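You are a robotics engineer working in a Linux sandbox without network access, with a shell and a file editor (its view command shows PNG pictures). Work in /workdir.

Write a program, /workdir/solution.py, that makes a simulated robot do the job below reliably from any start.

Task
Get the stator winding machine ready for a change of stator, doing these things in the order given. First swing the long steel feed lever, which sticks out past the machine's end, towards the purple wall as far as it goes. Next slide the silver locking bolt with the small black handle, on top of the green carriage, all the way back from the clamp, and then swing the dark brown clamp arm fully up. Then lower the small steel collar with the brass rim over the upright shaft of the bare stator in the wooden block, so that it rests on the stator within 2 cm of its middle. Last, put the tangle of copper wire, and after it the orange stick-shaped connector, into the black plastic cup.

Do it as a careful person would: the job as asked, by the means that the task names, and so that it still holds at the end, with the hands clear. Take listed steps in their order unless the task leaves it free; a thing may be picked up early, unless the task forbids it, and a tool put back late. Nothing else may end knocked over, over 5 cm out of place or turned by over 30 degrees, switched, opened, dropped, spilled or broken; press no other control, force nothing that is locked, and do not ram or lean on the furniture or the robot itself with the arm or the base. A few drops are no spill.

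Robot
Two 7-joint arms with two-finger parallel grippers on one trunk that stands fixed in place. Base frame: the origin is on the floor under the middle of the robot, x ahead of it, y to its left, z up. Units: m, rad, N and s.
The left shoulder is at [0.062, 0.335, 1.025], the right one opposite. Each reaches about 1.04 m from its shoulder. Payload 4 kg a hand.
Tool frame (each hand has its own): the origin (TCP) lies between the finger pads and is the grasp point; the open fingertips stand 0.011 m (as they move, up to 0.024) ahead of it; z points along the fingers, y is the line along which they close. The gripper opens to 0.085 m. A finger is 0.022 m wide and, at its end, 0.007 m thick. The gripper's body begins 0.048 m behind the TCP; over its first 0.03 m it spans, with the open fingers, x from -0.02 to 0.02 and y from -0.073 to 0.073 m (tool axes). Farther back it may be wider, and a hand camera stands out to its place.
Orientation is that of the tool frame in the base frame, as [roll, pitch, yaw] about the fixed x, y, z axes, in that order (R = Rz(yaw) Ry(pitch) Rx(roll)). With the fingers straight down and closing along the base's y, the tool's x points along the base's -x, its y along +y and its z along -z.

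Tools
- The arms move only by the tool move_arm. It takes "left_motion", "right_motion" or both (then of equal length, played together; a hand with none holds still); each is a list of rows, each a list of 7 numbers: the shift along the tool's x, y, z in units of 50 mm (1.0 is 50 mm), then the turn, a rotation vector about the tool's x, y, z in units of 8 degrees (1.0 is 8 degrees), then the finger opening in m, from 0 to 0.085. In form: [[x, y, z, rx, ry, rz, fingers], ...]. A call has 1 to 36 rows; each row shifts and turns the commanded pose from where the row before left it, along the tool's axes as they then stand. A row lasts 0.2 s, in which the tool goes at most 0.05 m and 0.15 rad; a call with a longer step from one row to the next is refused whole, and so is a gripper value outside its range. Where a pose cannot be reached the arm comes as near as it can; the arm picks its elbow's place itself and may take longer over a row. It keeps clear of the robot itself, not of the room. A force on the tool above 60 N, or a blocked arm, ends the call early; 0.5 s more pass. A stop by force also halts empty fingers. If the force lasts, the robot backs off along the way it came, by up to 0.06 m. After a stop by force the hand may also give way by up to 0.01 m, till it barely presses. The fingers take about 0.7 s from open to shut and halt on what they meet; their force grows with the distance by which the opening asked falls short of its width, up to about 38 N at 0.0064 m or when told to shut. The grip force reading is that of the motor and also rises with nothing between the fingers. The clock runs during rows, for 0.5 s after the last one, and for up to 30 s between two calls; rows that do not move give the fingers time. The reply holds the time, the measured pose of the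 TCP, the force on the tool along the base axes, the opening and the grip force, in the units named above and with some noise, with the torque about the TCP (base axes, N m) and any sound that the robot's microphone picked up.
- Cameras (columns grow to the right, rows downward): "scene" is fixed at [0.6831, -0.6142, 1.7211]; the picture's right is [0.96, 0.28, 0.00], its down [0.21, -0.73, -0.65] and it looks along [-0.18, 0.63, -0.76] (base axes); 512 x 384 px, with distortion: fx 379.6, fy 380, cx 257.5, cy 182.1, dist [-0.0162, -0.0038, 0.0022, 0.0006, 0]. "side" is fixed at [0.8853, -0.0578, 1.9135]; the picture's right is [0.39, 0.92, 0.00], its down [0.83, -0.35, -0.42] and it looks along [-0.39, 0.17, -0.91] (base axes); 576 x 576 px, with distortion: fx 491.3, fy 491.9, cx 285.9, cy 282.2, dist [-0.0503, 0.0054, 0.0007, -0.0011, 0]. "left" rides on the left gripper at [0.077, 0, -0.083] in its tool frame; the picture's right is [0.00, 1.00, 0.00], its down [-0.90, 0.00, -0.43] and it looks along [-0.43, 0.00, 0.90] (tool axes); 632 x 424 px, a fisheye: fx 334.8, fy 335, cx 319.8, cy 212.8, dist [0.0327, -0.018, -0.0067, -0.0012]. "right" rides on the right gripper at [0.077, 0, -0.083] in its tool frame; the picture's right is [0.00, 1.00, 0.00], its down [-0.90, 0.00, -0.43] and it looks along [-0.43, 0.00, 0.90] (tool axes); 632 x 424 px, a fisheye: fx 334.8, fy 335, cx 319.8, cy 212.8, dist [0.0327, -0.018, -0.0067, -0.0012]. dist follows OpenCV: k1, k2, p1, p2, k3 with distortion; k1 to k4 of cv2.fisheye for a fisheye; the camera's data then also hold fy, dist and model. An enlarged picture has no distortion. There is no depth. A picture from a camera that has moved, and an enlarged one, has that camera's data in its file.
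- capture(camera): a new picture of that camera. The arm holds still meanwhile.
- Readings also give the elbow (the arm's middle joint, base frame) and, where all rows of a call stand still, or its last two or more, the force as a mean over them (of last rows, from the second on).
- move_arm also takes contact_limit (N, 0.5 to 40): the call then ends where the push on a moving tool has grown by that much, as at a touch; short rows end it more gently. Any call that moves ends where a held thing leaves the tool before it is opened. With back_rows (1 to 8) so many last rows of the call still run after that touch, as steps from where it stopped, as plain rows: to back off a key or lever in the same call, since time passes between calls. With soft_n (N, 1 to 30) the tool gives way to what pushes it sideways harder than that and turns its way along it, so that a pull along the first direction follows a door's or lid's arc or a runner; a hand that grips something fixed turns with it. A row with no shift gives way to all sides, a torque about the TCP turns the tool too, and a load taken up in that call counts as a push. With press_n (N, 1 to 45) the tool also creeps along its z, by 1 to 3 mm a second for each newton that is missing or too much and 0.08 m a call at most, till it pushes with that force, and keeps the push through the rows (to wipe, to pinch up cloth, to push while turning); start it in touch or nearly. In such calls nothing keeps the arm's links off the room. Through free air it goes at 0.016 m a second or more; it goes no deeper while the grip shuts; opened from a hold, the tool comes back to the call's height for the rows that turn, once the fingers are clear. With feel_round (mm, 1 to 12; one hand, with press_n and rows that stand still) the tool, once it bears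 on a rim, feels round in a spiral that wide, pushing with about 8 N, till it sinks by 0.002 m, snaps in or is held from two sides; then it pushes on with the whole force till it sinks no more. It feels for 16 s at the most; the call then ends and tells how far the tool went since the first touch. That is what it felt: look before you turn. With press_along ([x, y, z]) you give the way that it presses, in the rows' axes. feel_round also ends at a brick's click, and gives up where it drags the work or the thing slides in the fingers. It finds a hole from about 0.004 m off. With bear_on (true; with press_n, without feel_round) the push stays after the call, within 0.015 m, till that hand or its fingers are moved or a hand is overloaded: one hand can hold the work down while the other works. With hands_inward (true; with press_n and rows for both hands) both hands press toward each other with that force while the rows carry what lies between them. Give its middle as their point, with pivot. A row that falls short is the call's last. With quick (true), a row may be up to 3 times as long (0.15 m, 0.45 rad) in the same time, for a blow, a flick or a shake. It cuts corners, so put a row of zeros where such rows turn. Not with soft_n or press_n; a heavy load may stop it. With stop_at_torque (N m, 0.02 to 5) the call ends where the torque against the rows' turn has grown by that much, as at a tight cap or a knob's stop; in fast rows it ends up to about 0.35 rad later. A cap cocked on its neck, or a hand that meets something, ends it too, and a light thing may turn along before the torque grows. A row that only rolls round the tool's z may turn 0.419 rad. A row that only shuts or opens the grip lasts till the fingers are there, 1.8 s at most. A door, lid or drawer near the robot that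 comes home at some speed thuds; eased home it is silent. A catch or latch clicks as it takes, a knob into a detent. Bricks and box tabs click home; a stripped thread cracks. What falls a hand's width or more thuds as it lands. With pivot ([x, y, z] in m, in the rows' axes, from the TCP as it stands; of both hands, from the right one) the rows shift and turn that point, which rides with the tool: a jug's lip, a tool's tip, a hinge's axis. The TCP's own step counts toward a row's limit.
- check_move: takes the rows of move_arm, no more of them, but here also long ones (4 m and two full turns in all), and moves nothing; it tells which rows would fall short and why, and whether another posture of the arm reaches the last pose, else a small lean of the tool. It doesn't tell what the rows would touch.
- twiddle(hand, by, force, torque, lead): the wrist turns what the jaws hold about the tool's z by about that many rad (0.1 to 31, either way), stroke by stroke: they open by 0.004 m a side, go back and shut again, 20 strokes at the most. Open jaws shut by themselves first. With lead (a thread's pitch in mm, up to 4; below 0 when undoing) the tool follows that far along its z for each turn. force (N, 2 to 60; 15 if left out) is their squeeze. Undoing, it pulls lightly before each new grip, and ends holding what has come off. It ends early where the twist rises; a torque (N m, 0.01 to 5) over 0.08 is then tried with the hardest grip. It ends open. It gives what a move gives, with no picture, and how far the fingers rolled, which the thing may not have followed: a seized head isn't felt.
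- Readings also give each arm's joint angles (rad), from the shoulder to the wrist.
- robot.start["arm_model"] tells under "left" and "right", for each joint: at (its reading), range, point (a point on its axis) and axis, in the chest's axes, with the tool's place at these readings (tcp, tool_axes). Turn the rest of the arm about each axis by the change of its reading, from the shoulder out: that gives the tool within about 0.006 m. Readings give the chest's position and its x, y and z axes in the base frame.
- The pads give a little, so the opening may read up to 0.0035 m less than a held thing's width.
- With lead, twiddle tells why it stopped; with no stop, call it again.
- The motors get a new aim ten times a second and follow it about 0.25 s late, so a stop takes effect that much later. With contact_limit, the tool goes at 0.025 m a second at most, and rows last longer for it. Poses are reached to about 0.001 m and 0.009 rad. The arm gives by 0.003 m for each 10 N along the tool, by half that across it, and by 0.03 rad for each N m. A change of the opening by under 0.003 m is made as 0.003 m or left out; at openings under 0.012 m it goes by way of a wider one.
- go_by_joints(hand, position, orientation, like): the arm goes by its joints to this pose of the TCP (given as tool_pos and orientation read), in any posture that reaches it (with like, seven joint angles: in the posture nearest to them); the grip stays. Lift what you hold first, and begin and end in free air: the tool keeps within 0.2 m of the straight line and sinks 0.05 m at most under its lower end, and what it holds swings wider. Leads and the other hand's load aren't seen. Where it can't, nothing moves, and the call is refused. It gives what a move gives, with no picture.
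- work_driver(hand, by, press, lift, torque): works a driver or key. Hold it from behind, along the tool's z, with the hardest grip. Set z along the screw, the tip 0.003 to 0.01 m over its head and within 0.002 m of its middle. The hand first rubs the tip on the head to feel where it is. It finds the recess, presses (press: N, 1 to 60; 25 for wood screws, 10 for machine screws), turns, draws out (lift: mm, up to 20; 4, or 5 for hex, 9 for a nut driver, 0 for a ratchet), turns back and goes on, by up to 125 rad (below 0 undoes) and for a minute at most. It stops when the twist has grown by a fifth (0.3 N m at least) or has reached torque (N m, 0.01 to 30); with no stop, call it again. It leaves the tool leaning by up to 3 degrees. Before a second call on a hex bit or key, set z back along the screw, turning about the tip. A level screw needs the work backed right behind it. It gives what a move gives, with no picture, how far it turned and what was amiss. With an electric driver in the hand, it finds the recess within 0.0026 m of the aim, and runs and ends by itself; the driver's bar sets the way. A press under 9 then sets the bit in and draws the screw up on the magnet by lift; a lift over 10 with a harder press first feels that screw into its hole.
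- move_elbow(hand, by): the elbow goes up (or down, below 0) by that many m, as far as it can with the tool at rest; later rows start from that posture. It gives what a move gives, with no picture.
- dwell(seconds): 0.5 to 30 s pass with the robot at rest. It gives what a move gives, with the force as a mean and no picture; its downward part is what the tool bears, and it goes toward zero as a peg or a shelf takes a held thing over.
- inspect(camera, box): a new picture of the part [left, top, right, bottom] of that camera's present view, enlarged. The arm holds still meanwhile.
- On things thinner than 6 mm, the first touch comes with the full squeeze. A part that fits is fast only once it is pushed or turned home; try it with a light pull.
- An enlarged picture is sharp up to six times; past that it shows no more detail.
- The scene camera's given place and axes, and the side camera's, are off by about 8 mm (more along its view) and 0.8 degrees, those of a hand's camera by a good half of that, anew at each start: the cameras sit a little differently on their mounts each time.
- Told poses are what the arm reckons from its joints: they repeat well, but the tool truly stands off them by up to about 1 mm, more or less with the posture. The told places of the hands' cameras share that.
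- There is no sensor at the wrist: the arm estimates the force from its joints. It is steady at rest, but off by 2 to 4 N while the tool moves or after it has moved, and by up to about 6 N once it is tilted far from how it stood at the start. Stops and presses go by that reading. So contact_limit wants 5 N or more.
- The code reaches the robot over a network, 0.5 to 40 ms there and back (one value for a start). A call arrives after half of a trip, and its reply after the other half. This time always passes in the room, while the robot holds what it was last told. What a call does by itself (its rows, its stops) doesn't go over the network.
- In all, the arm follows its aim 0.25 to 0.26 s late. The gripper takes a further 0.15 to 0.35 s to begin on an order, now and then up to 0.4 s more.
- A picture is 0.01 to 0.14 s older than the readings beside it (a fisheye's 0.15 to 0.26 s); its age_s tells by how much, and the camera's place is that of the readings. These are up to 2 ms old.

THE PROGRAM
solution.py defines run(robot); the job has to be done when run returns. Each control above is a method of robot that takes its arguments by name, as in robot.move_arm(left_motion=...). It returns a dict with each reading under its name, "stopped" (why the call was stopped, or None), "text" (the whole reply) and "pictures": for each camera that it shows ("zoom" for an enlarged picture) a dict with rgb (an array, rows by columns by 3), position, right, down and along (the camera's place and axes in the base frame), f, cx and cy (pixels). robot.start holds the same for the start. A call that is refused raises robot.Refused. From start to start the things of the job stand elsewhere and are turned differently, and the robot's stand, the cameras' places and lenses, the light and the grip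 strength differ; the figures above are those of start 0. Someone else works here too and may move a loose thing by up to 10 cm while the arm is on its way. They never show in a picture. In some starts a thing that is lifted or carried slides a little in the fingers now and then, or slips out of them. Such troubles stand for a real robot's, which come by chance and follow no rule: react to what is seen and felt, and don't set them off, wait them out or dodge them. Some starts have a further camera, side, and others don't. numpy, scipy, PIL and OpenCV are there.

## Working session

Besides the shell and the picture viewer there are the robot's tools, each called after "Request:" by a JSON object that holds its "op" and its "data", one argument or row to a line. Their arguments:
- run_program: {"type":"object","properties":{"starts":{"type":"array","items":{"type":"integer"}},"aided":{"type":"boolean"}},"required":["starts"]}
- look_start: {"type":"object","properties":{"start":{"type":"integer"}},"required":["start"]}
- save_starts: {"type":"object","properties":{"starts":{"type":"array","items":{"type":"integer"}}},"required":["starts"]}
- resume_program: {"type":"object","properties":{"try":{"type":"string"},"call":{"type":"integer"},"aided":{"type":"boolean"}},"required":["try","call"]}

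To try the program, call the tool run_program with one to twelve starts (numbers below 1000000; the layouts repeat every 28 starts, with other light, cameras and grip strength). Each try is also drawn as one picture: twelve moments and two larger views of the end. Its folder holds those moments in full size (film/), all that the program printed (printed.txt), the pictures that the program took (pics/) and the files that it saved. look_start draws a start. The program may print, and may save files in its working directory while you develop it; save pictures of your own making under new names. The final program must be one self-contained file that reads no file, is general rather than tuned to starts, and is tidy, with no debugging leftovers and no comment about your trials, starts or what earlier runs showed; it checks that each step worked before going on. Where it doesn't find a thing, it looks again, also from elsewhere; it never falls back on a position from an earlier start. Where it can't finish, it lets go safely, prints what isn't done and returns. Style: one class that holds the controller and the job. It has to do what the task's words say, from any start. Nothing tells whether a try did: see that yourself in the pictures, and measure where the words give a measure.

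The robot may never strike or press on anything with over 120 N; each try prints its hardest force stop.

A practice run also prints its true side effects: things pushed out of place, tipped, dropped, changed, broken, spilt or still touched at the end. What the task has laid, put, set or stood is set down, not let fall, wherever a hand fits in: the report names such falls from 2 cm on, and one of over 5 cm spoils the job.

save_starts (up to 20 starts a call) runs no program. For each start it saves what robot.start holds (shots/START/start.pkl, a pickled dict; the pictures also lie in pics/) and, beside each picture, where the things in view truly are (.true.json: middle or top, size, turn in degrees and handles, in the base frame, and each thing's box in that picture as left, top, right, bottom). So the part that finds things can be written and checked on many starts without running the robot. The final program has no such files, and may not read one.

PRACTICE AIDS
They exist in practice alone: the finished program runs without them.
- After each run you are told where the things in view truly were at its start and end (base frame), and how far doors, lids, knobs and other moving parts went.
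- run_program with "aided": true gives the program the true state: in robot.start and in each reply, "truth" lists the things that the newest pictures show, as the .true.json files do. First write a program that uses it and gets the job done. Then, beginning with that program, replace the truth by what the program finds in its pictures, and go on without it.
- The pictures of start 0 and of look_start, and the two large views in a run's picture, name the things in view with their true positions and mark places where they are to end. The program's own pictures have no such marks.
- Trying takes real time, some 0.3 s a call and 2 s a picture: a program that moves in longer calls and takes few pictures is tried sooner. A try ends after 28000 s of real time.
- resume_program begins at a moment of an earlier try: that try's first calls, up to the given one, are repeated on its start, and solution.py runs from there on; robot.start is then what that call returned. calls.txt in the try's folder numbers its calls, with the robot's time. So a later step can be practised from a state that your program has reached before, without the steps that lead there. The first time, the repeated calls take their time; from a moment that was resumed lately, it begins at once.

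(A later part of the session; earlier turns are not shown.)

```bash
cd /workdir && wc -l p_*.py && cat build.py && cat p_head.py
```

```text
    88 p_dev.py
   171 p_find.py
   281 p_head.py
    24 p_init.py
   299 p_job.py
   174 p_job_old.py
   114 p_move.py
   106 p_move_old.py
   246 p_plan.py
   180 p_plan_old.py
   303 p_see.py
    82 p_see0.py
  2068 total
import sys,os
mode=sys.argv[1]
parts=['p_head','p_see','p_init','p_plan','p_move']+(['p_find'] if os.path.exists('p_find.py') else [])+['p_job']
src=''.join(open(p+'.py').read() for p in parts)
if mode=='final':src+='\n\ndef run(robot):\n    StatorChange(robot).run()\n'
else:src+=f'\n\nMODE = {mode!r}\n'+open('p_dev.py').read()
compile(src,'solution.py','exec')
open(sys.argv[2] if len(sys.argv)>2 else 'solution.py','w').write(src)
"""Make the stator winding machine ready for a change of stator.

The hand cameras calibrate themselves from a few overlapping pictures, a model of the
machine is fitted to those pictures, and every move is planned against that model.

Machine frame: the origin lies on the machine's bed under the feed lever's pivot, u runs
along the push rod towards the carriage, v away from the purple wall, and w up.
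A hand's pose is six numbers: the TCP (base frame), the lean of the fingers from straight
down (a heading times an angle), and the heading of the side that carries the camera.
"""
import itertools
from types import SimpleNamespace

import cv2
import numpy as np
from scipy import ndimage
from scipy.spatial.transform import Rotation

HANDS = ("left", "right")
UP = np.array([0.0, 0.0, 1.0])
FINGERS_DOWN = np.diag([1.0, -1.0, -1.0])
CAMERA_PLACE = np.array([0.077, 0.0, -0.083])
CLEAR_SIGHT = np.array([-0.28, 0.0, 0.96])
MOUNT_SPREAD = np.repeat([0.004, 0.008], 3)
FULL_OPEN = 0.085
ROW_SHIFT, ROW_TURN, MOST_ROWS = 0.05, np.radians(8), 36
ROOMY = 0.007
POSE_WEIGHTS = np.array([1, 1, 1, 0.3, 0.3, 0.3])
ELBOW_UP = [0.0, 0.25, 0.0, 1.1, 0.0, 1.6, 0.0]
ELBOW_OUT = [-1.1, 1.3, -1.55, 1.7, -0.55, 0.2, 0.5]

# The machine's dimensions, in the machine frame.
BED_HEIGHT = 0.85
BED = ((-0.11, 0.45), (-0.213, 0.281))
LEVER_HEIGHT, LEVER_GRIP, LEVER_LENGTH, LEVER_WIDTH = 0.082, 0.26, 0.30, 0.022
LEVER_IN, LEVER_OUT = np.radians([152.0, 208.0])
CARRIAGE_TRAVEL = 0.07
BOLT_PEG, BOLT_TRAVEL, BOLT_GUIDE_TOP = np.array([0.2335, 0.1075, 0.21]), 0.055, 0.197
CLAMP_HINGE, CLAMP_RADIUS = np.array([0.291, 0.146, 0.168]), 0.0485
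CLAMP_DOWN, CLAMP_UP, CLAMP_CATCH = np.radians([8.3, 123.3, 24.0])
PEG_WIDTH = 0.012
FIXED_BLOCKS = (
    ((-0.098, 0.165), (-0.105, 0.024), (0.0, 0.068)),  # lever pedestal
    ((-0.048, 0.02), (-0.04, 0.078), (0.068, 0.089)),  # lever plate
    ((-0.075, -0.04), (-0.05, 0.01), (0.068, 0.089)),
    ((-0.048, -0.019), (0.053, 0.097), (0.04, 0.07)),  # yoke
    ((0.085, 0.133), (0.05, 0.10), (0.0, 0.082)),  # push rod guide
    ((0.21, 0.45), (0.005, 0.145), (0.0, 0.024)),  # rails
    ((0.225, 0.35), (0.03, 0.116), (0.0, 0.165)),  # carriage
    ((0.238, 0.262), (0.097, 0.118), (0.0, BOLT_GUIDE_TOP)),  # bolt post
    ((0.295, 0.33), (0.11, 0.162), (0.0, 0.135)),  # bracket
    ((0.207, 0.385), (0.169, 0.191), (0.0, 0.007)),  # spanner
    ((0.275, 0.38), (0.2, 0.268), (0.0, 0.007)),  # rod rest
    ((0.281, 0.36), (0.21, 0.241), (0.0, 0.04)),
    ((0.312, 0.332), (0.24, 0.263), (0.0, 0.018)),
    ((0.39, 0.5), (0.22, 0.25), (0.0, 0.06)),  # foot of the guard
    ((0.45, 1.2), (-0.12, 0.15), (0.0, 0.29)),  # wire guides and flyer
    ((0.48, 1.2), (-0.15, 0.32), (-0.3, 0.48)),  # guard and controls
    ((0.55, 1.2), (0.62, 1.2), (-0.85, 0.2)),  # cabinet
    ((0.03, 0.33), (-0.21, -0.115), (0.0, 0.28)),  # varnish bottles
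    ((0.07, 0.15), (-0.1, -0.02), (0.0, 0.11)),  # bearings
    ((0.295, 0.335), (-0.08, -0.04), (0.0, 0.14)),  # oil bottle
    ((-1.0, 1.5), (-0.5, -0.27), (-0.85, 1.5)),  # wall
)
FIXED_RODS = (
    ((-0.02, 0.075, 0.055), (0.24, 0.075, 0.055), 0.01),  # push rod
    ((0.246, 0.226, 0.033), (0.372, 0.226, 0.033), 0.005),  # rod on its rest
    ((0.41, 0.235, 0.03), (0.46, 0.14, 0.25), 0.012),  # wire guide
)

# The loose things.
STAND_SIZE = np.array([0.16, 0.12, 0.10])
STATOR_RADIUS, STATOR_FACE, HUB_TOP, SHAFT_TOP, SHAFT_RADIUS = 0.076, 0.118, 0.129, 0.204, 0.0075
COLLAR_HEIGHT, COLLAR_RADIUS, RIM_RADIUS, RIM_HEIGHT = 0.030, 0.0125, 0.017, 0.006
CUP_HEIGHT, CUP_RADIUS, CUP_FOOT_RADIUS, CUP_FLOOR = 0.04, 0.046, 0.038, 0.004
WIRE_SIZE = np.array([0.032, 0.022, 0.011])
CONNECTOR_RADIUS = 0.0065
IN_CUP = (0.005, 0.011, 0.017, 0.024)
OFF_THE_BED = IN_CUP + (0.068, 0.087, STAND_SIZE[2], STATOR_FACE + 0.003)
FALLEN_TILT = np.radians(100.6)

# The small things: as three balls in a row about the middle that the cameras find, their width and length,
# the number of sides from which they are gripped, the hand's best tilt, and the bounds of a grip: its turn
# from such a side, its tilt, how high the pads end over the support, and how far ahead of the middle.
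BODIES = {
    "collar": SimpleNamespace(balls=(-0.001, 0, 0.002), radius=0.016, width=0.025, length=None, sides=2, tilt=0.62,
                              bounds=[(-1.6, 1.6), (0.0, 1.4), (0.008, 0.018), (-0.004, 0.002)]),
    "fallen collar": SimpleNamespace(balls=(-0.01, 0, 0.006), radius=0.015, width=0.025, length=0.022, sides=1, tilt=-0.5,
                                     bounds=[(-0.1, 0.1), (-0.8, -0.1), (0.002, 0.005), (0.009, 0.011)]),
    "wire": SimpleNamespace(balls=(-0.009, 0, 0.009), radius=0.007, width=0.022, length=0.032, sides=4, tilt=0.15,
                            bounds=[(-0.4, 0.4), (-0.4, 1.4), (0.0015, 0.004), (-0.004, 0.004)]),
    "connector": SimpleNamespace(balls=(-0.033, -0.005, 0.022), radius=0.0065, width=0.013, length=0.022, sides=2, tilt=0.2,
                                 bounds=[(-0.25, 0.25), (-0.4, 1.45), (0.0015, 0.004), (-0.024, 0.024)]),
}
COLLARS = ("collar", "fallen collar")
RETREAT_BOUNDS = [(0.1, 1.8), (0.1, 1.8), (-0.8, 0.8)]

# Colours as log(red / green), log(green / blue) and log brightness: the middle and the spread.
MACHINE_GREEN = np.array([-0.28, 0.39, 4.75])
PAINTS = {
    "green": ((-0.3, 0.32, 4.8), (0.24, 0.35, 3.0)),
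    "brass": ((0.15, 0.45, 4.7), (0.13, 0.17, 1.3)),
    "orange": ((0.53, 0.46, 5.2), (0.16, 0.2, 1.2)),
    "copper": ((0.35, 0.26, 5.1), (0.18, 0.18, 0.8)),
    "brown": ((0.32, 0.19, 4.4), (0.16, 0.16, 1.1)),
    "black": ((0.02, 0.0, 3.4), (0.13, 0.14, 0.85)),
    "white": ((0.03, 0.0, 5.3), (0.13, 0.14, 0.7)),
    "steel": ((0.02, -0.01, 4.5), (0.14, 0.14, 2.2)),
}


def unit(vector):
    return vector / (np.linalg.norm(vector, axis=-1, keepdims=True) + 1e-12)


def wrap(angle):
    return (angle + np.pi) % (2 * np.pi) - np.pi


def level(heading):
    """Level unit vectors with these headings."""
    return np.stack([np.cos(heading), np.sin(heading), np.zeros_like(heading)], -1)


def bearing(vector):
    return np.arctan2(vector[..., 1], vector[..., 0])


def turn(rotvec):
    """Rotation matrices of rotation vectors, for any leading shape."""
    rotvec = np.asarray(rotvec, float)
    return Rotation.from_rotvec(rotvec.reshape(-1, 3)).as_matrix().reshape(rotvec.shape + (3,))


def grid(*axes):
    """All combinations of the values given for each column."""
    return np.array(list(itertools.product(*axes)), float)


def axes_of(pose):
    """The tool axes (as columns) of poses."""
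    swing = np.stack([pose[..., 4], -pose[..., 3], np.zeros(pose.shape[:-1])], -1)
    return turn(swing) @ turn(pose[..., 5:6] * UP) @ FINGERS_DOWN


def pose_of(place, axes):
    """Poses from TCP places and tool axes."""
    along = axes[..., 2]
    lean = unit(along[..., :2]) * np.arccos(np.clip(-along[..., 2:], -1, 1))
    pose = np.zeros(np.broadcast_shapes(np.shape(place)[:-1], along.shape[:-1]) + (6,))
    pose[..., :3], pose[..., 3:5] = place, lean
    rest = FINGERS_DOWN @ np.swapaxes(axes_of(pose), -1, -2) @ axes
    pose[..., 5] = bearing(rest[..., 0])
    return pose


def leaning(heading, tilt, spin=0.0):
    """Tool axes with the fingers tilted towards a heading; without spin the camera is on top."""
    heading, tilt, spin = np.broadcast_arrays(heading, tilt, spin)
    return (turn(heading[..., None] * UP) @ turn(tilt[..., None] * [0, -1, 0])
            @ FINGERS_DOWN @ turn(spin[..., None] * UP))


def shifted(pose, shift):
    return pose + np.concatenate([shift, np.zeros_like(shift)], -1)


def between(poses, step=0.015, angle=0.1):
    """A path through poses, filled in with short steps."""
    path = [poses[0]]
    for start, end in zip(poses, poses[1:]):
        change = end - start
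        count = max(np.linalg.norm(change[:3]) / step, np.linalg.norm(change[3:]) / angle)
        path.extend(np.linspace(start, end, int(count) + 2)[1:])


def finger_tip(opening):
    """How far the fingertips stand ahead of the TCP at an opening."""
    return -0.033 + np.sqrt(0.0575 ** 2 - (opening / 2 - 0.0055) ** 2)


def hand_balls(opening, per_link=3):
    """The hand as balls in the tool frame: x, y, z and radius."""
    half, tip = opening / 2, finger_tip(opening)
    crank = np.arccos((half - 0.0055) / 0.0575) - 0.99
    knuckle = np.array([half + 0.0257, tip - 0.051])
    links = (((half + 0.0037, tip - 0.0037), (half + 0.0037, tip - 0.02), 0.0073, 0.0042),
             ((half + 0.006, tip - 0.025), (half + 0.0077, tip - 0.0445), 0.007, 0.006),
             ((half + 0.014, tip - 0.046), knuckle, 0.007, 0.0075),
             (knuckle, (0.0306 + 0.0317 * np.cos(crank), -0.0835 + 0.0317 * np.sin(crank)), 0.007, 0.0075),
             ((half + 0.0077, tip - 0.0445), (0.0132, -0.0775), 0.013, 0.007))
    balls = [(x * across, side * y, z, radius)
             for start, end, across, radius in links for y, z in np.linspace(start, end, per_link)
             for side in (-1, 1) for x in (-1, 1)]
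    balls += [(0, y, -0.08, 0.021) for y in (-0.025, 0, 0.025)]
    balls += [(0, 0, z, 0.043) for z in (-0.11, -0.135)]
    balls += [(0, 0, z, 0.05) for z in np.arange(-0.17, -0.33, -0.035)]
    balls += [(0.083, 0, -0.096, 0.024), (0.055, 0, -0.11, 0.02)]
    balls += [(0.058, y, -0.157, 0.025) for y in (-0.028, 0, 0.028)]
    return np.array(balls)


HAND_BALLS = np.array([hand_balls(millimetres / 1000) for millimetres in range(90)])


def pad_stance(axes, width, floor, top):
    """Where the TCP stands, from a point on a support, if the pads come down to a floor over the
    support and what lies of them under a thing's top is centred on the point."""
    pad = grid(np.linspace(-0.011, 0.011, 12), (0,), finger_tip(width) - np.linspace(0, 0.037, 19)) @ np.swapaxes(axes, 1, 2)
    rise = floor - pad[..., 2].min(1)
    touching = (pad[..., 2] + rise[:, None] < top)[..., None]
    return rise[:, None] * UP - (pad * touching).sum(1) / touching.sum(1) * [1, 1, 0]


def retreating(heading, tilt, first_rise, then_rise, swerve):
    """The shifts along ways out of grips, which go back and up in two legs, and the cost of their being odd."""
    first, then = (np.sin(rise)[:, None] * UP - np.cos(rise)[:, None] * level(way)
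                   for rise, way in ((first_rise, heading), (then_rise, heading + swerve)))
    plain = np.pi / 2 - 0.3 * tilt
    shifts = np.array([[0, 15, 30, 30, 30], [0, 0, 0, 25, 55]]).T @ np.stack([first, then], 1) / 1000
    return shifts, 0.001 * (np.abs(first_rise - plain) + np.abs(then_rise - plain) + np.abs(swerve))


def want(value, enough):
    """By how much values fall short."""
    return np.maximum(enough - value, 0)


def cramp(gap):
    """The cost of small gaps."""
    return want(gap, ROOMY) + 2 * want(gap, 0.002)


def evolve(cost, bounds):
    """The numbers within bounds that cost least. Many climbers start, and the worse ones drop out;
    cost is told for each try what it has to beat."""
    dice, (low, high), brood = np.random.default_rng(0), np.transpose(bounds), 48 * min(len(bounds), 8)
    best = dice.uniform(low, high, (5 * brood, len(bounds)))
    costs = cost(best, 0.1)
    for count, spread in zip(np.repeat([24, 12, 6, 3, 1], 3), np.geomspace(0.15, 0.01, 15)):
        keep = np.argsort(costs)[:count]
        steps = dice.standard_normal((count, brood // count, len(bounds)))
        steps *= dice.random(steps.shape) < 0.5
        steps[:, 0] = 0
        tries = np.clip(best[keep, None] + spread * (high - low) * steps, low, high)
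        costs = cost(np.vstack(tries), np.repeat(costs[keep] + 1e-9, brood // count)).reshape(count, -1)
        best, costs = tries[np.arange(count), costs.argmin(1)], costs.min(1)
    return best[0]


def repeats(poses, others):
    """How many of some other poses each pose comes close to."""
    return sum(np.linalg.norm((poses - other) * POSE_WEIGHTS, axis=1) < 0.05 for other in others)


def block_distance(points, bounds):
    bounds = np.asarray(bounds)
    out = np.maximum(bounds[:, 0] - points, points - bounds[:, 1])
    return np.linalg.norm(np.maximum(out, 0), axis=-1) + np.minimum(out.max(-1), 0)


def rod_distance(points, start, end, radius):
    start, span = np.asarray(start), np.subtract(end, start)
    share = np.clip((points - start) @ span / (span @ span), 0, 1)
    return np.linalg.norm(points - start - share[..., None] * span, axis=-1) - radius


def drum_distance(points, foot, height, radius, wall=None):
    """Distance from an upright drum, or from its wall; radius is a pair: at the foot and the top."""
    rise = points[..., 2] - foot[2]
    out = np.linalg.norm(points[..., :2] - foot[:2], axis=-1) - np.interp(rise, (0, height), radius)
    if wall:
        out = np.abs(out) - wall / 2
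    over = np.maximum(rise - height, -rise)
    return np.hypot(np.maximum(out, 0), np.maximum(over, 0)) + np.minimum(np.maximum(out, over), 0)


def clamp_peg(angle):
    """The grip on the clamp's peg (machine frame) at angles of the clamp."""
    return CLAMP_HINGE + CLAMP_RADIUS * np.stack([np.cos(angle), np.zeros_like(angle), np.sin(angle)], -1)
```

```bash
cd /workdir && cat p_plan.py
```

```text
    # ----- The model of the workplace -----

    def to_base(self, points):
        return np.asarray(points, float) @ self.machine.axes.T + self.machine.origin

    def to_machine(self, points):
        return (points - self.machine.origin) @ self.machine.axes

    def moving_rods(self):
        """The lever, the bolt and the clamp as they stand now, as rods in the machine frame."""
        way = level(self.machine.lever)
        peg = BOLT_PEG - [self.machine.bolt, 0, 0]
        knob = clamp_peg(self.machine.clamp)
        hinge = np.array([CLAMP_HINGE[0], BOLT_PEG[1], CLAMP_HINGE[2]])
        return {"lever": [(0.06 * way + LEVER_HEIGHT * UP, LEVER_LENGTH * way + LEVER_HEIGHT * UP, LEVER_WIDTH / 2)],
                "bolt": [(peg - 0.015 * UP, peg + 0.006 * UP, 0.005),
                         (peg + [0, 0, -0.024], peg + [0.08, 0, -0.024], 0.007)],
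                "clamp": [(knob - [0, 0.03, 0], knob, PEG_WIDTH / 2),
                          (hinge, hinge + 1.15 * (knob - CLAMP_HINGE), 0.009)]}

    def free_space(self, points, spare=(), sink=0.0):
        """How far points (base frame) are from everything known, but for the things to spare.
        The bed is taken to lie lower by sink."""
        shape, points = points.shape[:-1], np.asfortranarray(points.reshape(-1, 3))
        local = np.asfortranarray(self.to_machine(points))
        gaps = [block_distance(local, bounds) for bounds in FIXED_BLOCKS]
        gaps += [rod_distance(local, *rod) for rod in FIXED_RODS]
        gaps += [rod_distance(local, *rod) for name, rods in self.moving_rods().items()
                 if name not in spare for rod in rods]
        gaps.append(block_distance(local, BED + ((-BED_HEIGHT, 0.0),)) + np.broadcast_to(sink, shape).ravel())
        if "stator" not in self.things:
            gaps.append(block_distance(local, ((-0.32, 0.45), (-0.25, 0.35), (0.0, SHAFT_TOP + 0.015))))
        for name, thing in self.things.items():
            if name in spare:
                continue
            if name == "stator":
                half = STAND_SIZE / 2
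                gaps.append(block_distance((points - thing.place - half[2] * UP) @ turn(thing.heading * UP),
                                           np.stack([-half, half], 1)))
                gaps.append(drum_distance(points, thing.place + STAND_SIZE[2] * UP,
                                          STATOR_FACE + 0.004 - STAND_SIZE[2], (STATOR_RADIUS,) * 2))
                gaps.append(drum_distance(points, thing.place, SHAFT_TOP, (SHAFT_RADIUS,) * 2))
            elif name == "cup":
                gaps.append(drum_distance(points, thing.place, CUP_HEIGHT, (CUP_FOOT_RADIUS, CUP_RADIUS - 0.001), 0.002))
            elif name == "collar":
                gaps.append(drum_distance(points, thing.place - COLLAR_HEIGHT / 2 * UP, COLLAR_HEIGHT,
                                          (RIM_RADIUS, COLLAR_RADIUS)))
        return np.min(gaps, 0).reshape(shape)

    def clearance(self, poses, opening, spare=(), load=None):
        """The least gap between the hand (and its load, as balls) and its surroundings at poses."""
        balls = HAND_BALLS[np.round(1000 * np.broadcast_to(opening, len(poses))).astype(int)]
        may_touch = balls[..., 3] < 0.005
        if load is not None:
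            balls = np.hstack([balls, np.tile(load, (len(poses), 1, 1))])
            may_touch = np.pad(may_touch, ((0, 0), (0, len(load))), constant_values=True)
        points = poses[:, None, :3] + balls[..., :3] @ np.swapaxes(axes_of(poses), 1, 2)
        return (self.free_space(points, spare, ROOMY * may_touch) - balls[..., 3]).min(-1)

    def in_sight(self, cameras, points):
        """Whether nothing known hides points from cameras (cameras by points)."""
        probes = points[:, None] + unit(cameras[:, None] - points)[:, :, None] * np.geomspace(0.022, 0.22, 11)[:, None]
        return (self.free_space(probes) > 0.002).all(-1)

    def reach(self, hand, poses):
        """What the arm has to spare at poses, in metres; below zero they are out of its reach."""
        arm = self.arms[hand]
        along = axes_of(poses)[..., 2]
        span = poses[..., :3] - arm.wrist * along - arm.shoulder
        length, out = np.linalg.norm(span, axis=-1), np.linalg.norm(span[..., :2], axis=-1)
        bend = np.arccos(np.clip((length ** 2 + arm.fore ** 2 - arm.upper ** 2) / (2 * length * arm.fore), -1, 1))
        slope = np.arctan2(span[..., 2], out) - bend
        forearm = level(bearing(span)) * np.cos(slope)[..., None] + np.sin(slope)[..., None] * UP
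        wrist_bend = np.arccos(np.clip((forearm * along).sum(-1), -1, 1))
        roll = np.abs(poses[..., 5] - bearing(span))
        across = -np.sign(arm.shoulder[1]) * bearing(span)
        return np.min([arm.upper + arm.fore - 0.008 - length, 0.15 * (length - 0.29), 0.07 * (1.3 - across),
                       0.25 * (arm.bend_limit - 0.04 - wrist_bend), 0.07 * (wrist_bend - 0.15), 0.1 * (2.5 - roll),
                       out - arm.fore * np.cos(slope) - 0.04], 0)

    def route(self, hand, goal, opening, spare=(), load=None):
        """A short path with good clearance from where the hand is to a goal."""
        start, shoulder = self.aim[hand], self.arms[hand].shoulder
        ends = np.array([start, goal])
        inward = -level(bearing(ends[:, :3] - shoulder))
        aside = level(bearing(goal - start) + np.pi / 2)
        options = [[start, goal]]
        for height, pull, swerve in grid((0.0, 0.13, 0.17, 0.22, 0.27, 0.32), (0, 0.05, 0.12), (0, -0.08, 0.08)):
            rise = np.maximum(self.machine.origin[2] + height - ends[:, 2:3], 0)
            first, last = shifted(ends, rise * UP + pull * inward)
            options.append([start, first, shifted((first + last) / 2, swerve * aside), last, goal])
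        options.sort(key=lambda stops: np.linalg.norm(np.diff(stops, axis=0)[:, :3], axis=1).sum())
        at_ends = self.clearance(ends, opening, spare, load) - 0.002
        stretch = min(0.0, self.reach(hand, ends).min()) - 0.002
        best, best_lack = None, np.inf
        for stops in options:
            path = between(stops)
            if self.reach(hand, path).min() < stretch:
                continue
            from_ends = np.linalg.norm(path[:, None, :3] - ends[:, :3], axis=-1)
            wanted = np.minimum(0.025, (at_ends + 0.2 * from_ends).min(1))
            gaps = self.clearance(path, opening, spare, load)
            lack = (wanted - gaps).max()
            if lack <= 0:
                return stops[1:]
            if lack < best_lack and gaps.min() > min(0.004, at_ends.min()):
                best, best_lack = stops[1:], lack
        return best

    def choose(self, hand, build, bounds, name, load=None):
        """The cheapest way for a hand that deals with a thing. From numbers within bounds, build makes ways
        (rows of poses), their costs and their openings; want of reach and of clearance costs more."""
        def judge(numbers, bars):
            ways, costs, openings = build(*numbers.T)
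            reach, gaps = self.reach(hand, ways).min(1), np.full(len(ways), ROOMY)
            costs = (costs + 0.15 * want(reach, 0.025) + want(reach, 0.002)
                     + 0.0004 * np.abs(ways[:, 0, 5] - bearing(ways[:, 0, :3] - self.arms[hand].shoulder)))
            for poses in np.swapaxes(ways, 0, 1):
                alive = costs + cramp(gaps) < bars
                if alive.any():
                    gaps[alive] = np.minimum(gaps[alive], self.clearance(poses[alive], openings[alive], (name,), load))
            return costs + cramp(gaps), ways, openings, gaps, reach

        best = evolve(lambda numbers, bars: judge(numbers, bars)[0], bounds)
        cost, way, opening, gap, reach = (values[0] for values in judge(best[None], np.inf))
        if gap < -0.001 or reach < 0:
            return None
        return SimpleNamespace(hand=hand, way=way, opening=opening, cost=cost, gap=gap, pull=None)

    def body_of(self, name):
        """A small loose thing as three balls (base frame): x, y, z and radius."""
        thing, body = self.things[name], BODIES[name]
        way = level(thing.heading) if body.length else UP
        return np.column_stack([thing.place + np.outer(body.balls, way), np.full(3, body.radius)])

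    def scrape(self, name, shifts):
        """By how much a small loose thing comes too near to all but the bed, along rows of shifts from its place."""
        body = self.body_of(name)
        room = (self.free_space(body[:, :3] + shifts[..., None, :], (name,), 1.0) - body[:, 3]).min(-1)
        return want(room, np.minimum(room[:, :1], 0.005)).max(1)

    def grips(self, name, side, askew, tilt, floor, ahead):
        """Grips on a small thing: their poses, their widths and their costs."""
        thing, body, top = self.things[name], BODIES[name], 2 * KINDS[name].middle
        facing = np.floor(side * body.sides) * 2 * np.pi / body.sides
        if body.length:
            width = body.width * np.abs(np.cos(facing + askew)) + body.length * np.abs(np.sin(facing + askew))
        else:
            width, facing, askew = np.full(len(side), body.width), facing + askew, 0
        axes = leaning(thing.heading + facing + askew, tilt)
        places = (thing.place - top / 2 * UP + pad_stance(axes, body.width, floor, top)
                  + ahead[:, None] * level(thing.heading + facing))
        leeway = np.ptp(body.bounds[2:], axis=1)
        costs = (0.005 * np.abs(tilt - body.tilt) + 0.4 * (width - body.width)
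                 + 0.004 * (floor - body.bounds[2][0]) / leeway[0] + 0.008 * np.abs(ahead) / max(leeway[1], 0.012))
        return pose_of(places, axes), width, costs

    def plan_grasp(self, hand, name):
        """The best way for a hand to take a thing: poses from the grip back to free air."""
        def build(side, askew, tilt, floor, ahead, play, *retreat):
            poses, widths, costs = self.grips(name, side, askew, tilt, floor, ahead)
            shifts, oddness = retreating(poses[:, 5], tilt, *retreat)
            costs += oddness + 0.6 * want(play, 0.011) + 2 * self.scrape(name, shifts) + 0.006 * repeats(poses, self.shunned)
            return shifted(poses[:, None], shifts), costs, widths + play

        return self.choose(hand, build, [(0, 1), *BODIES[name].bounds, (0.006, 0.011), *RETREAT_BOUNDS], name)

    def plan_drag(self, hand, name):
        """The best way for a hand's shut fingers to draw a thing over the bed to where it can well be gripped."""
        thing, body, top = self.things[name], BODIES[name], 2 * KINDS[name].middle

        def build(course, length, heading, tilt, ahead, side, grip_askew, grip_tilt, *retreat):
            pull, axes = length[:, None] * level(course), leaning(heading, tilt)
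            poses = pose_of(thing.place - top / 2 * UP + pad_stance(axes, 0, np.full(len(axes), top), top + 0.001)
                            + ahead[:, None] * level(thing.heading), axes)
            grips, widths, costs = self.grips(name, side, grip_askew, grip_tilt, body.bounds[2][0] + 0 * side, 0 * side)
            grips = shifted(grips, pull)
            shifts, oddness = retreating(heading, tilt, *retreat)
            inside = -block_distance(self.to_machine(np.vstack([thing.place, thing.place + pull])), BED + ((-1, 1),))
            costs += (cramp(self.clearance(grips, widths + 0.011, (name,))) + want(self.reach(hand, grips), 0.005)
                      + 0.004 + 0.04 * length + 0.002 * np.abs(tilt) + 0.1 * np.abs(ahead) + oddness / 2
                      + 3 * self.scrape(name, pull[:, None] * np.linspace(0, 1, 7)[:, None])
                      + 3 * want(inside[1:], min(inside[0], 0.022)) + 0.006 * repeats(poses, self.shunned))
            shifts = np.hstack([pull[:, None] * [[1], [0.5]], pull[:, None] + 0.01 * UP, shifts])
            return shifted(poses[:, None], shifts), costs, np.zeros(len(poses))

        spots = (min(0, body.balls[0] + 0.01), max(0, body.balls[2] - 0.005) * (name == "connector"))
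        plan = self.choose(hand, build, [(-4, 4), (0.01, 0.1), (-3.1, 3.1), (-0.3, 1.4), spots, (0, 1),
                                         *body.bounds[:2], *RETREAT_BOUNDS], name)
        if plan:
            plan.pull, plan.way = plan.way[0, :3] - plan.way[3, :3], plan.way[3:]
        return plan

    def hold_on(self, name, hand, pose, width):
        """How a thing lies in a hand that grips it at a pose: its middle and its balls in the tool frame,
        and the tool's axes with which it is the right way up."""
        thing, axes, balls = self.things[name], axes_of(pose), self.body_of(name)
        balls[:, :3] = (balls[:, :3] - pose[:3]) @ axes * [1, 0, 1]
        righting = turn(FALLEN_TILT * (name == "fallen collar") * axes[:, 1])
        return SimpleNamespace(name=name, hand=hand, width=width, axes=righting @ axes, balls=balls,
                               centre=(thing.place - pose[:3]) @ axes * [1, 0, 1])

    def plan_take(self, name):
        """The best grip of either hand that also serves to deliver the thing; or a drag, if that is better."""
        plans = [plan for plan in (self.plan_grasp(hand, name) for hand in HANDS) if plan]
        deliver = self.plan_seat if name in COLLARS else self.plan_drop
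        for plan in plans:
            delivery = deliver(self.hold_on(name, plan.hand, plan.way[0], BODIES[name].width))
            plan.cost += 0.5 * delivery.cost if delivery else 0.05
        if min((plan.cost for plan in plans), default=1) > 0.012:
            plans += [plan for plan in (self.plan_drag(hand, name) for hand in HANDS) if plan]
        return min(plans, key=lambda plan: plan.cost, default=None)

    def plan_seat(self, held):
        """The best way to bring the held collar down the shaft: poses from its seat to over the shaft,
        and two from which the camera sees the shaft's top ahead of the collar."""
        back = 0.02 + 0.035 * np.arccos(-held.axes[2, 2])

        def build(yaw):
            axes = turn(yaw[:, None] * UP) @ held.axes
            seats = pose_of(self.things["stator"].place + (HUB_TOP + COLLAR_HEIGHT / 2) * UP - axes @ held.centre, axes)
            ways = shifted(seats[:, None], np.outer([0, 0.03, 0.06] + 3 * [SHAFT_TOP - HUB_TOP + 0.02], UP))
            ways[:, 4:, :3] += np.array([[-back, 0.028], [-back, -0.028]]) @ np.stack([level(seats[:, 5]), axes[..., 1]], 1)
            return ways, np.zeros(len(yaw)), np.full(len(yaw), 0.04)

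        return self.choose(held.hand, build, [(-4, 4)], held.name)

    def plan_drop(self, held):
        """The best way to lay the held thing in the cup: poses from the cup's floor to over its rim."""
        cup, across = self.things["cup"].place, held.axes[:, 1]
        balls = np.vstack([held.balls, hand_balls(held.width + 0.01)[:12]])
        filling = WIRE_SIZE[2] * (held.name == "connector")

        def build(yaw, pitch, roll, x, y, over):
            axes = (turn(yaw[:, None] * UP) @ turn(pitch[:, None] * across)
                    @ turn(roll[:, None] * np.cross(UP, across)) @ held.axes)
            lowest = ((balls[:, :3] @ np.swapaxes(axes, 1, 2))[..., 2] - balls[:, 3]).min(1)
            middle = axes @ held.balls[1, :3]
            places = cup + np.column_stack([x - middle[:, 0], y - middle[:, 1], CUP_FLOOR + filling + over - lowest])
            costs = 0.2 * (over + middle[:, 2] - lowest - held.balls[1, 3]) + 0.06 * np.hypot(x, y)
            return (shifted(pose_of(places, axes)[:, None], np.outer([0, 0.02, 0.045, 0.07], UP)),
                    costs + 0.001 * (np.abs(roll) + np.abs(pitch)), np.full(len(yaw), held.width + 0.01))

        return self.choose(held.hand, build, [(-4, 4), (-1.1, 1.1), (-0.3, 0.3), (-0.012, 0.012), (-0.012, 0.012),
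                                              (0.002, 0.02)], held.name, held.balls)
```

```bash
cd /workdir && cat p_init.py p_move.py p_find.py
```

```text
class StatorChange:
    """The robot's controller and the job."""

    def __init__(self, robot):
        self.robot = robot
        self.state = robot.start
        self.arms = {hand: self.read_arm(hand) for hand in HANDS}
        self.aim = {hand: self.measured(hand) for hand in HANDS}
        self.grip = dict.fromkeys(HANDS, FULL_OPEN)
        self.mount = {hand: np.zeros(6) for hand in HANDS}
        self.machine = SimpleNamespace(origin=None, axes=None, lever=LEVER_IN, bolt=0.0, clamp=CLAMP_DOWN)
        self.things = {}
        self.lost_at = {}
        self.shunned = []
        self.held = None

    def read_arm(self, hand):
        model = self.state["arm_model"][hand]
        joints = np.array(model["point"])
        upper, fore, wrist = np.linalg.norm(np.diff([*joints[1::2], model["tcp"]], axis=0), axis=1)
        return SimpleNamespace(shoulder=joints[1] + self.state["chest position"], upper=upper, fore=fore,
                               wrist=wrist, bend_limit=model["range"][5][1])

    # ----- Moving -----

    def measured(self, hand):
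        axes = Rotation.from_euler("xyz", self.state[f"{hand}_orientation"]).as_matrix()
        pose = pose_of(np.array(self.state[f"{hand}_tool_pos"]), axes)
        out = bearing(pose[:3] - self.arms[hand].shoulder)
        pose[5] = out + wrap(pose[5] - out)
        return pose

    def move(self, hand, stops, step=0.035, pushing=False, **options):
        """Take a hand through poses, and tell whether nothing stopped it. With pushing, the next
        move starts from the pose asked for and not from the one reached."""
        path = between([self.aim[hand], *stops], step, 0.44 if options.get("quick") else 0.1)
        axes = axes_of(path)
        shifts = np.einsum("ni,nij->nj", np.diff(path[:, :3], axis=0), axes[:-1])
        turns = Rotation.from_matrix(np.swapaxes(axes[:-1], 1, 2) @ axes[1:]).as_rotvec()
        rows = np.column_stack([shifts / ROW_SHIFT, turns / ROW_TURN, np.full(len(shifts), self.grip[hand])])
        for part in np.array_split(rows, -(-len(rows) // MOST_ROWS)):
            self.state = self.robot.move_arm(**{f"{hand}_motion": part.tolist()}, **options)
            if self.state["stopped"]:
                break
        reached = self.measured(hand)
        arrived = not self.state["stopped"] and (pushing or np.linalg.norm((reached - path[-1]) * POSE_WEIGHTS) < 0.008)
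        self.aim[hand] = path[-1] if pushing and arrived else reached
        return arrived

    def change_posture(self, hand, goal, posture):
        """Take a hand to a pose by its joints, with the arm as near to a posture as may be."""
        try:
            self.state = self.robot.go_by_joints(
                hand=hand, position=goal[:3].tolist(), like=posture,
                orientation=Rotation.from_matrix(axes_of(goal)).as_euler("xyz").tolist())
        except self.robot.Refused:
            return False
        self.aim[hand] = self.measured(hand)
        return not self.state["stopped"]

    def fingers(self, hand, opening):
        """Set the fingers and tell the opening that they come to."""
        self.grip[hand] = float(np.clip(opening, 0, FULL_OPEN))
        self.state = self.robot.move_arm(**{f"{hand}_motion": [[0] * 6 + [self.grip[hand]]] * 3})
        return self.state[f"{hand}_opening"]

    def bulk(self, hand):
        """A hand's opening, and its load as balls."""
        return (self.held.width, self.held.balls) if self.held and self.held.hand == hand else (self.grip[hand], None)

    def travel(self, hand, goal, spare=()):
        """Take a hand to a pose through free air."""
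        opening, load = self.bulk(hand)
        stops = self.route(hand, goal, opening, spare, load)
        return stops is not None and self.move(hand, stops, step=0.035 if load is None else 0.025)

    def rest_pose(self, hand):
        """A pose high up and as far to the side as the room allows."""
        shoulder = self.arms[hand].shoulder
        outward = np.sign(shoulder[1]) * np.radians(np.arange(20, -21, -5))
        poses = pose_of(shoulder + 0.45 * level(outward) + 0.18 * UP, leaning(outward, 0.15))
        return poses[np.argmax(np.minimum(self.clearance(poses, FULL_OPEN), 0.07))]

    def rest(self, hand):
        if np.linalg.norm(self.aim[hand][:3] - self.rest_pose(hand)[:3]) > 0.01:
            self.travel(hand, self.rest_pose(hand))

    def make_room(self, hand):
        """Take the other hand out of this one's way."""
        self.rest(HANDS[1 - HANDS.index(hand)])

    # ----- Looking -----

    def view_in(self, reply, hand):
        view = view_of(reply["pictures"][hand], self.measured(hand), self.state[f"{hand}_opening"])
        seat_view(view, self.mount[hand])
        return view

    def snap(self, hand):
        """A settled picture from a hand's camera."""
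        self.state = self.robot.dwell(seconds=0.5)
        return self.view_in(self.robot.capture(camera=hand), hand)

    def vantages(self, hand, target, count, distances, spread):
        """Well spread poses from which a hand's camera has a clear sight of a point or, with a spread,
        of all the places that far around it."""
        out = bearing(target - self.arms[hand].shoulder)
        swing, tilts = (75, (10, 30, 50, 65, 80)) if spread else (45, (10, 25, 40, 55))
        heading, tilt, spin, distance = grid(out + np.radians(np.arange(-swing, swing + 1, 15)), np.radians(tilts),
                                             np.radians([-50, 0, 50]), distances).T
        axes = leaning(heading, tilt, spin)
        poses = pose_of(target - distance[:, None] * (axes @ CLEAR_SIGHT) - axes @ CAMERA_PLACE, axes)
        poses = poses[self.reach(hand, poses) > 0.01]
        poses = poses[self.clearance(poses, self.grip[hand]) > 0.03]
        if not len(poses):
            return []
        cameras = poses[:, :3] + axes_of(poses) @ CAMERA_PLACE
        places = target + spread * grid(np.linspace(-1, 1, 7), np.linspace(-1, 1, 7), (0,)) if spread else target[None]
        sights = self.in_sight(cameras, places)
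        marks = np.column_stack([unit(cameras - target), 0.5 * poses[:, 5]])
        cost = 2 * np.linalg.norm(cameras - target, axis=1)
        liking, wanted, chosen = -np.linalg.norm(marks - marks.mean(0), axis=1), np.ones(len(places)), []
        while len(chosen) < count:
            news = sights @ wanted
            chosen.append(np.argmax(liking - cost + 2 * news / (news.max() + 1e-9)))
            wanted[sights[chosen[-1]]] *= 0.3
            cost[chosen[-1]] = np.inf
            liking = np.linalg.norm(marks[:, None] - marks[chosen], axis=-1).min(1)
        return min(itertools.permutations(poses[np.unique(chosen)]),
                   key=lambda way: np.linalg.norm(np.diff([self.aim[hand], *way], axis=0) * POSE_WEIGHTS, axis=1).sum())

    def look(self, hand, target, count, distances=(0.3, 0.36, 0.42), spread=0.0):
        """Pictures of a point from several sides."""
        self.make_room(hand)
        poses = self.vantages(hand, target, count, distances, spread)
        return [self.snap(hand) for pose in poses if self.travel(hand, pose)] or [self.snap(hand)]

    # ----- Finding -----

    def set_machine(self, x, y, heading):
        self.machine.origin, self.machine.axes = np.array([x, y, BED_HEIGHT]), turn(heading * UP)

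    def guess_machine(self, views):
        """Place the machine roughly, by its green outline; tells how much of the green that explains."""
        pixels = grid(np.arange(10, 630, 14), np.arange(10, 420, 14))
        votes = np.hstack([likeness(tints_at(view, pixels[None])[0], "green") - 0.4 for view in views])
        rays = np.vstack([sight_lines(view, pixels) @ view.axes.T for view in views])
        eyes = np.repeat([view.place for view in views], len(pixels), 0)
        eyes, rays, votes = (array[np.isfinite(votes)][::-(-len(views) // 2)] for array in (eyes, rays, votes))
        body = np.array([(BED[0][0], 1.2), BED[1], (-BED_HEIGHT, 0.0)]).T

        def score(options, _=None):
            axes = turn(options[:, 2:] * UP)
            starts = (eyes - (options * [1, 1, 0] + BED_HEIGHT * UP)[:, None]) @ axes
            cuts = (body[:, None, None] - starts) / (rays @ axes)
            return (np.maximum(cuts.min(0).max(-1), 0) < cuts.max(0).min(-1)) @ votes

        options = grid(np.arange(0.3, 1.1, 0.15), np.arange(-0.6, 0.7, 0.15), np.radians(np.arange(-90, 91, 15)))
        options = np.array([climb(score, start, (0.08, 0.08, 0.15), range(5))
                            for start in options[np.argsort(-score(options))[:4]]])
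        self.set_machine(*options[np.argmax(score(options))])
        return score(options).max() / (np.maximum(votes, 0).sum() + 50)

    def fit_machine(self, views, shape, span):
        """Place the machine so that a shape (machine frame) fits the views; tells how well it does."""
        def score(options, reach):
            return showing(views, shape, options * [1, 1, 0] + BED_HEIGHT * UP,
                           turn(options[:, 2:] * UP), reach).mean(0)

        steps = np.array([0.008, 0.008, 0.025])
        options = [*self.machine.origin[:2], bearing(self.machine.axes[:, 0])] + grid(*[range(-span, span + 1)] * 3) * steps
        best = climb(score, options[np.argmax(score(options, 10))], steps / 2, (6, 3, 2, 1.2, 1.2))
        self.set_machine(*best)
        return score(best[None], 1.2)[0]

    def survey(self):
        """Find the machine, calibrate the hand cameras on it, and find what lies on it."""
        views = [self.view_in(self.state, hand) for hand in HANDS]
        for heading in (0.0, 0.7, -0.7):
            if self.guess_machine(views) > 0.35:
                break
            for hand in HANDS:
                self.move(hand, [pose_of(self.arms[hand].shoulder + [0.35, 0, 0.3], leaning(heading, 0.6))])
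                views.append(self.snap(hand))
        for hand in HANDS:
            self.change_posture(hand, self.rest_pose(hand), ELBOW_UP) or self.rest(hand)
        seen = {hand: [] for hand in HANDS}
        for distances in ((0.3, 0.36, 0.42), (0.45, 0.5), (0.26, 0.3)):
            for hand, spot in zip(HANDS, ((0.14, 0.16, 0.04), (-0.02, 0.07, 0.1))):
                seen[hand] += self.look(hand, self.to_base(spot), 5, distances)
                self.mount[hand] = fit_mount(seen[hand])
            views = seen["left"] + seen["right"]
            if self.fit_machine(views, bed_shape() + lever_shape(self.machine.lever), 3) > 0.36:
                break
            self.guess_machine(views)
        else:
            raise RuntimeError("the machine can't be made out")
        self.machine.lever = self.read_part(views, "lever")[0]
        for name in KINDS:
            self.find(views, name, (0.0,))
        for name in ("stator", "cup"):
            self.whereabouts(name)

    def read_part(self, views, name):
        """The setting at which a moving part of the machine shows best, and how well it shows."""
        part = PARTS[name]
        scores = [showing(views, part.shape_at(setting), self.machine.origin[None], self.machine.axes[None], 3).mean()
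                  for setting in part.settings]
        return part.settings[np.argmax(scores)], max(scores)

    def look_at_part(self, name):
        """Look how a moving part of the machine stands, and return the pictures."""
        part, views = PARTS[name], []
        for distances in ((0.22, 0.26), (0.3, 0.34), (0.18, 0.2)):
            views += self.look(part.hand, self.to_base(part.spot), 2, distances)
            setting, quality = self.read_part(views, name)
            if quality > 0.27:
                break
        setattr(self.machine, name, setting)
        return views

    def fit_thing(self, views, name, near, span):
        """The best fit of a loose thing within some span of a place, at the height of that place."""
        known = KINDS[name]

        def score(options, reach, shape=known.shape):
            return better_half(showing(views, shape, options[:, :3], turn(options[:, 3:] * UP), reach))

        step = 0.002 + 0.1 * known.size
        offsets = np.arange(-(span // step), span // step + 1) * step
        options = grid(near[0] + offsets, near[1] + offsets, near[2:], known.headings)
        coarse = step * views[0].focal[0] / np.mean([np.linalg.norm(view.place - near) for view in views]) + 2
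        steps = np.array([step / 2, step / 2, 0, 0.12 * (len(known.headings) > 1)])
        best = climb(score, options[np.argmax(score(options, coarse))], steps, (0.7 * coarse, 3, 2, 2))
        options = best + known.turns[:, None] * [0, 0, 0, 1]
        heading = options[np.argmax(score(options, 2, known.detail)), 3] if known.detail else best[3]
        return SimpleNamespace(place=best[:3], heading=heading, quality=score(best[None], 0.5 * coarse)[0])

    def paint_spots(self, views, name, support, count):
        """Places over the bed, at the level of a support, where the views agree on a thing's paint."""
        known, step = KINDS[name], 0.003
        u, v = np.meshgrid(*[np.arange(low - 0.02, high + 0.02, step) for low, high in BED])
        points = self.to_base(np.stack([u, v, np.full_like(u, support + known.paint_height)], -1))
        paints = np.nan_to_num([likeness(tints_at(view, project(view, points)), known.paint) for view in views])
        paint = (paints.mean(0) + better_half(paints)) / 2
        blobs = ndimage.gaussian_filter(paint, known.size / step) - ndimage.gaussian_filter(paint, 2 * known.size / step)
        peaks = blobs == ndimage.maximum_filter(blobs, 5)
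        return points[peaks][np.argsort(-blobs[peaks])[:count]] + (known.middle - known.paint_height) * UP

    def find(self, views, name, supports):
        """Find a loose thing anywhere over the bed, at the level of one of some supports; tells whether it did."""
        known = KINDS[name]
        fits = [self.fit_thing(views, name, spot, 0.8 * known.size) for support in supports
                for spot in self.paint_spots(views, name, support, 8 if name in BODIES else 3)]
        fits = [fit for fit in fits if fit.quality > known.enough and self.could_lie(name, fit.place)]
        if fits:
            self.things[name] = max(fits, key=lambda fit: fit.quality)
        return bool(fits)

    def could_lie(self, name, place):
        """Whether something would bear a loose thing at a place, and nothing else be there."""
        if name in ("stator", "cup"):
            return True
        others = [thing.place for other, thing in self.things.items() if other != name and other in BODIES]
        return self.in_cup(place) or (-0.003 < self.free_space(place, (name,)) < KINDS[name].middle + 0.008
                                      and all(np.linalg.norm(place - other) > 0.024 for other in others))

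    def in_cup(self, place):
        cup = self.things["cup"].place
        return np.linalg.norm((place - cup)[:2]) < CUP_FOOT_RADIUS and place[2] < cup[2] + CUP_HEIGHT

    def whereabouts(self, name):
        """A loose thing's place and heading; if they aren't known it is looked for, first where it last was."""
        spots = [self.to_base(spot) for spot in ((0.17, 0.17, 0.02), (-0.03, 0.09, 0.02), (0.2, -0.03, 0.02))]
        if name in self.lost_at:
            spots.insert(0, self.lost_at[name] * [1, 1, 0] + (BED_HEIGHT + 0.012) * UP)
        for spot, hand in itertools.product(spots, HANDS):
            if name not in self.things:
                views = self.look(hand, spot, 4, (0.25, 0.32), spread=0.09)
                if not self.find(views, name, (0.0,)) and name in BODIES:
                    self.find(views, name, OFF_THE_BED)
        if name not in self.things:
            raise RuntimeError(f"the {name} can't be found")
        return self.things[name]

    def forget(self, name):
        self.lost_at[name] = self.things.pop(name).place

    def confirm(self, view, name):
        """Bring a loose thing's place up to date from one picture, or forget it if it isn't there."""
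        fit = self.fit_thing([view], name, self.things[name].place, 0.012)
        if fit.quality < 0.85 * KINDS[name].enough:
            self.forget(name)
            return False
        if name == "connector" and np.cos(fit.heading - self.things[name].heading) < 0:
            fit.heading += np.pi
        self.things[name] = fit
        return True

    def fit_rings(self, views, shape, near, steps):
        """The place near another at which a small round shape fits views best, and how well it does."""
        def score(options, reach):
            return showing(views, shape, options, np.tile(np.eye(3), (len(options), 1, 1)), reach).mean(0)

        options = near + grid(*[range(-4, 5)] * 2, (0,)) * 0.0015
        best = climb(score, options[np.argmax(score(options, 5))], steps, (3, 2, 1.2, 1.2))
        return best, score(best[None], 2)[0]
```

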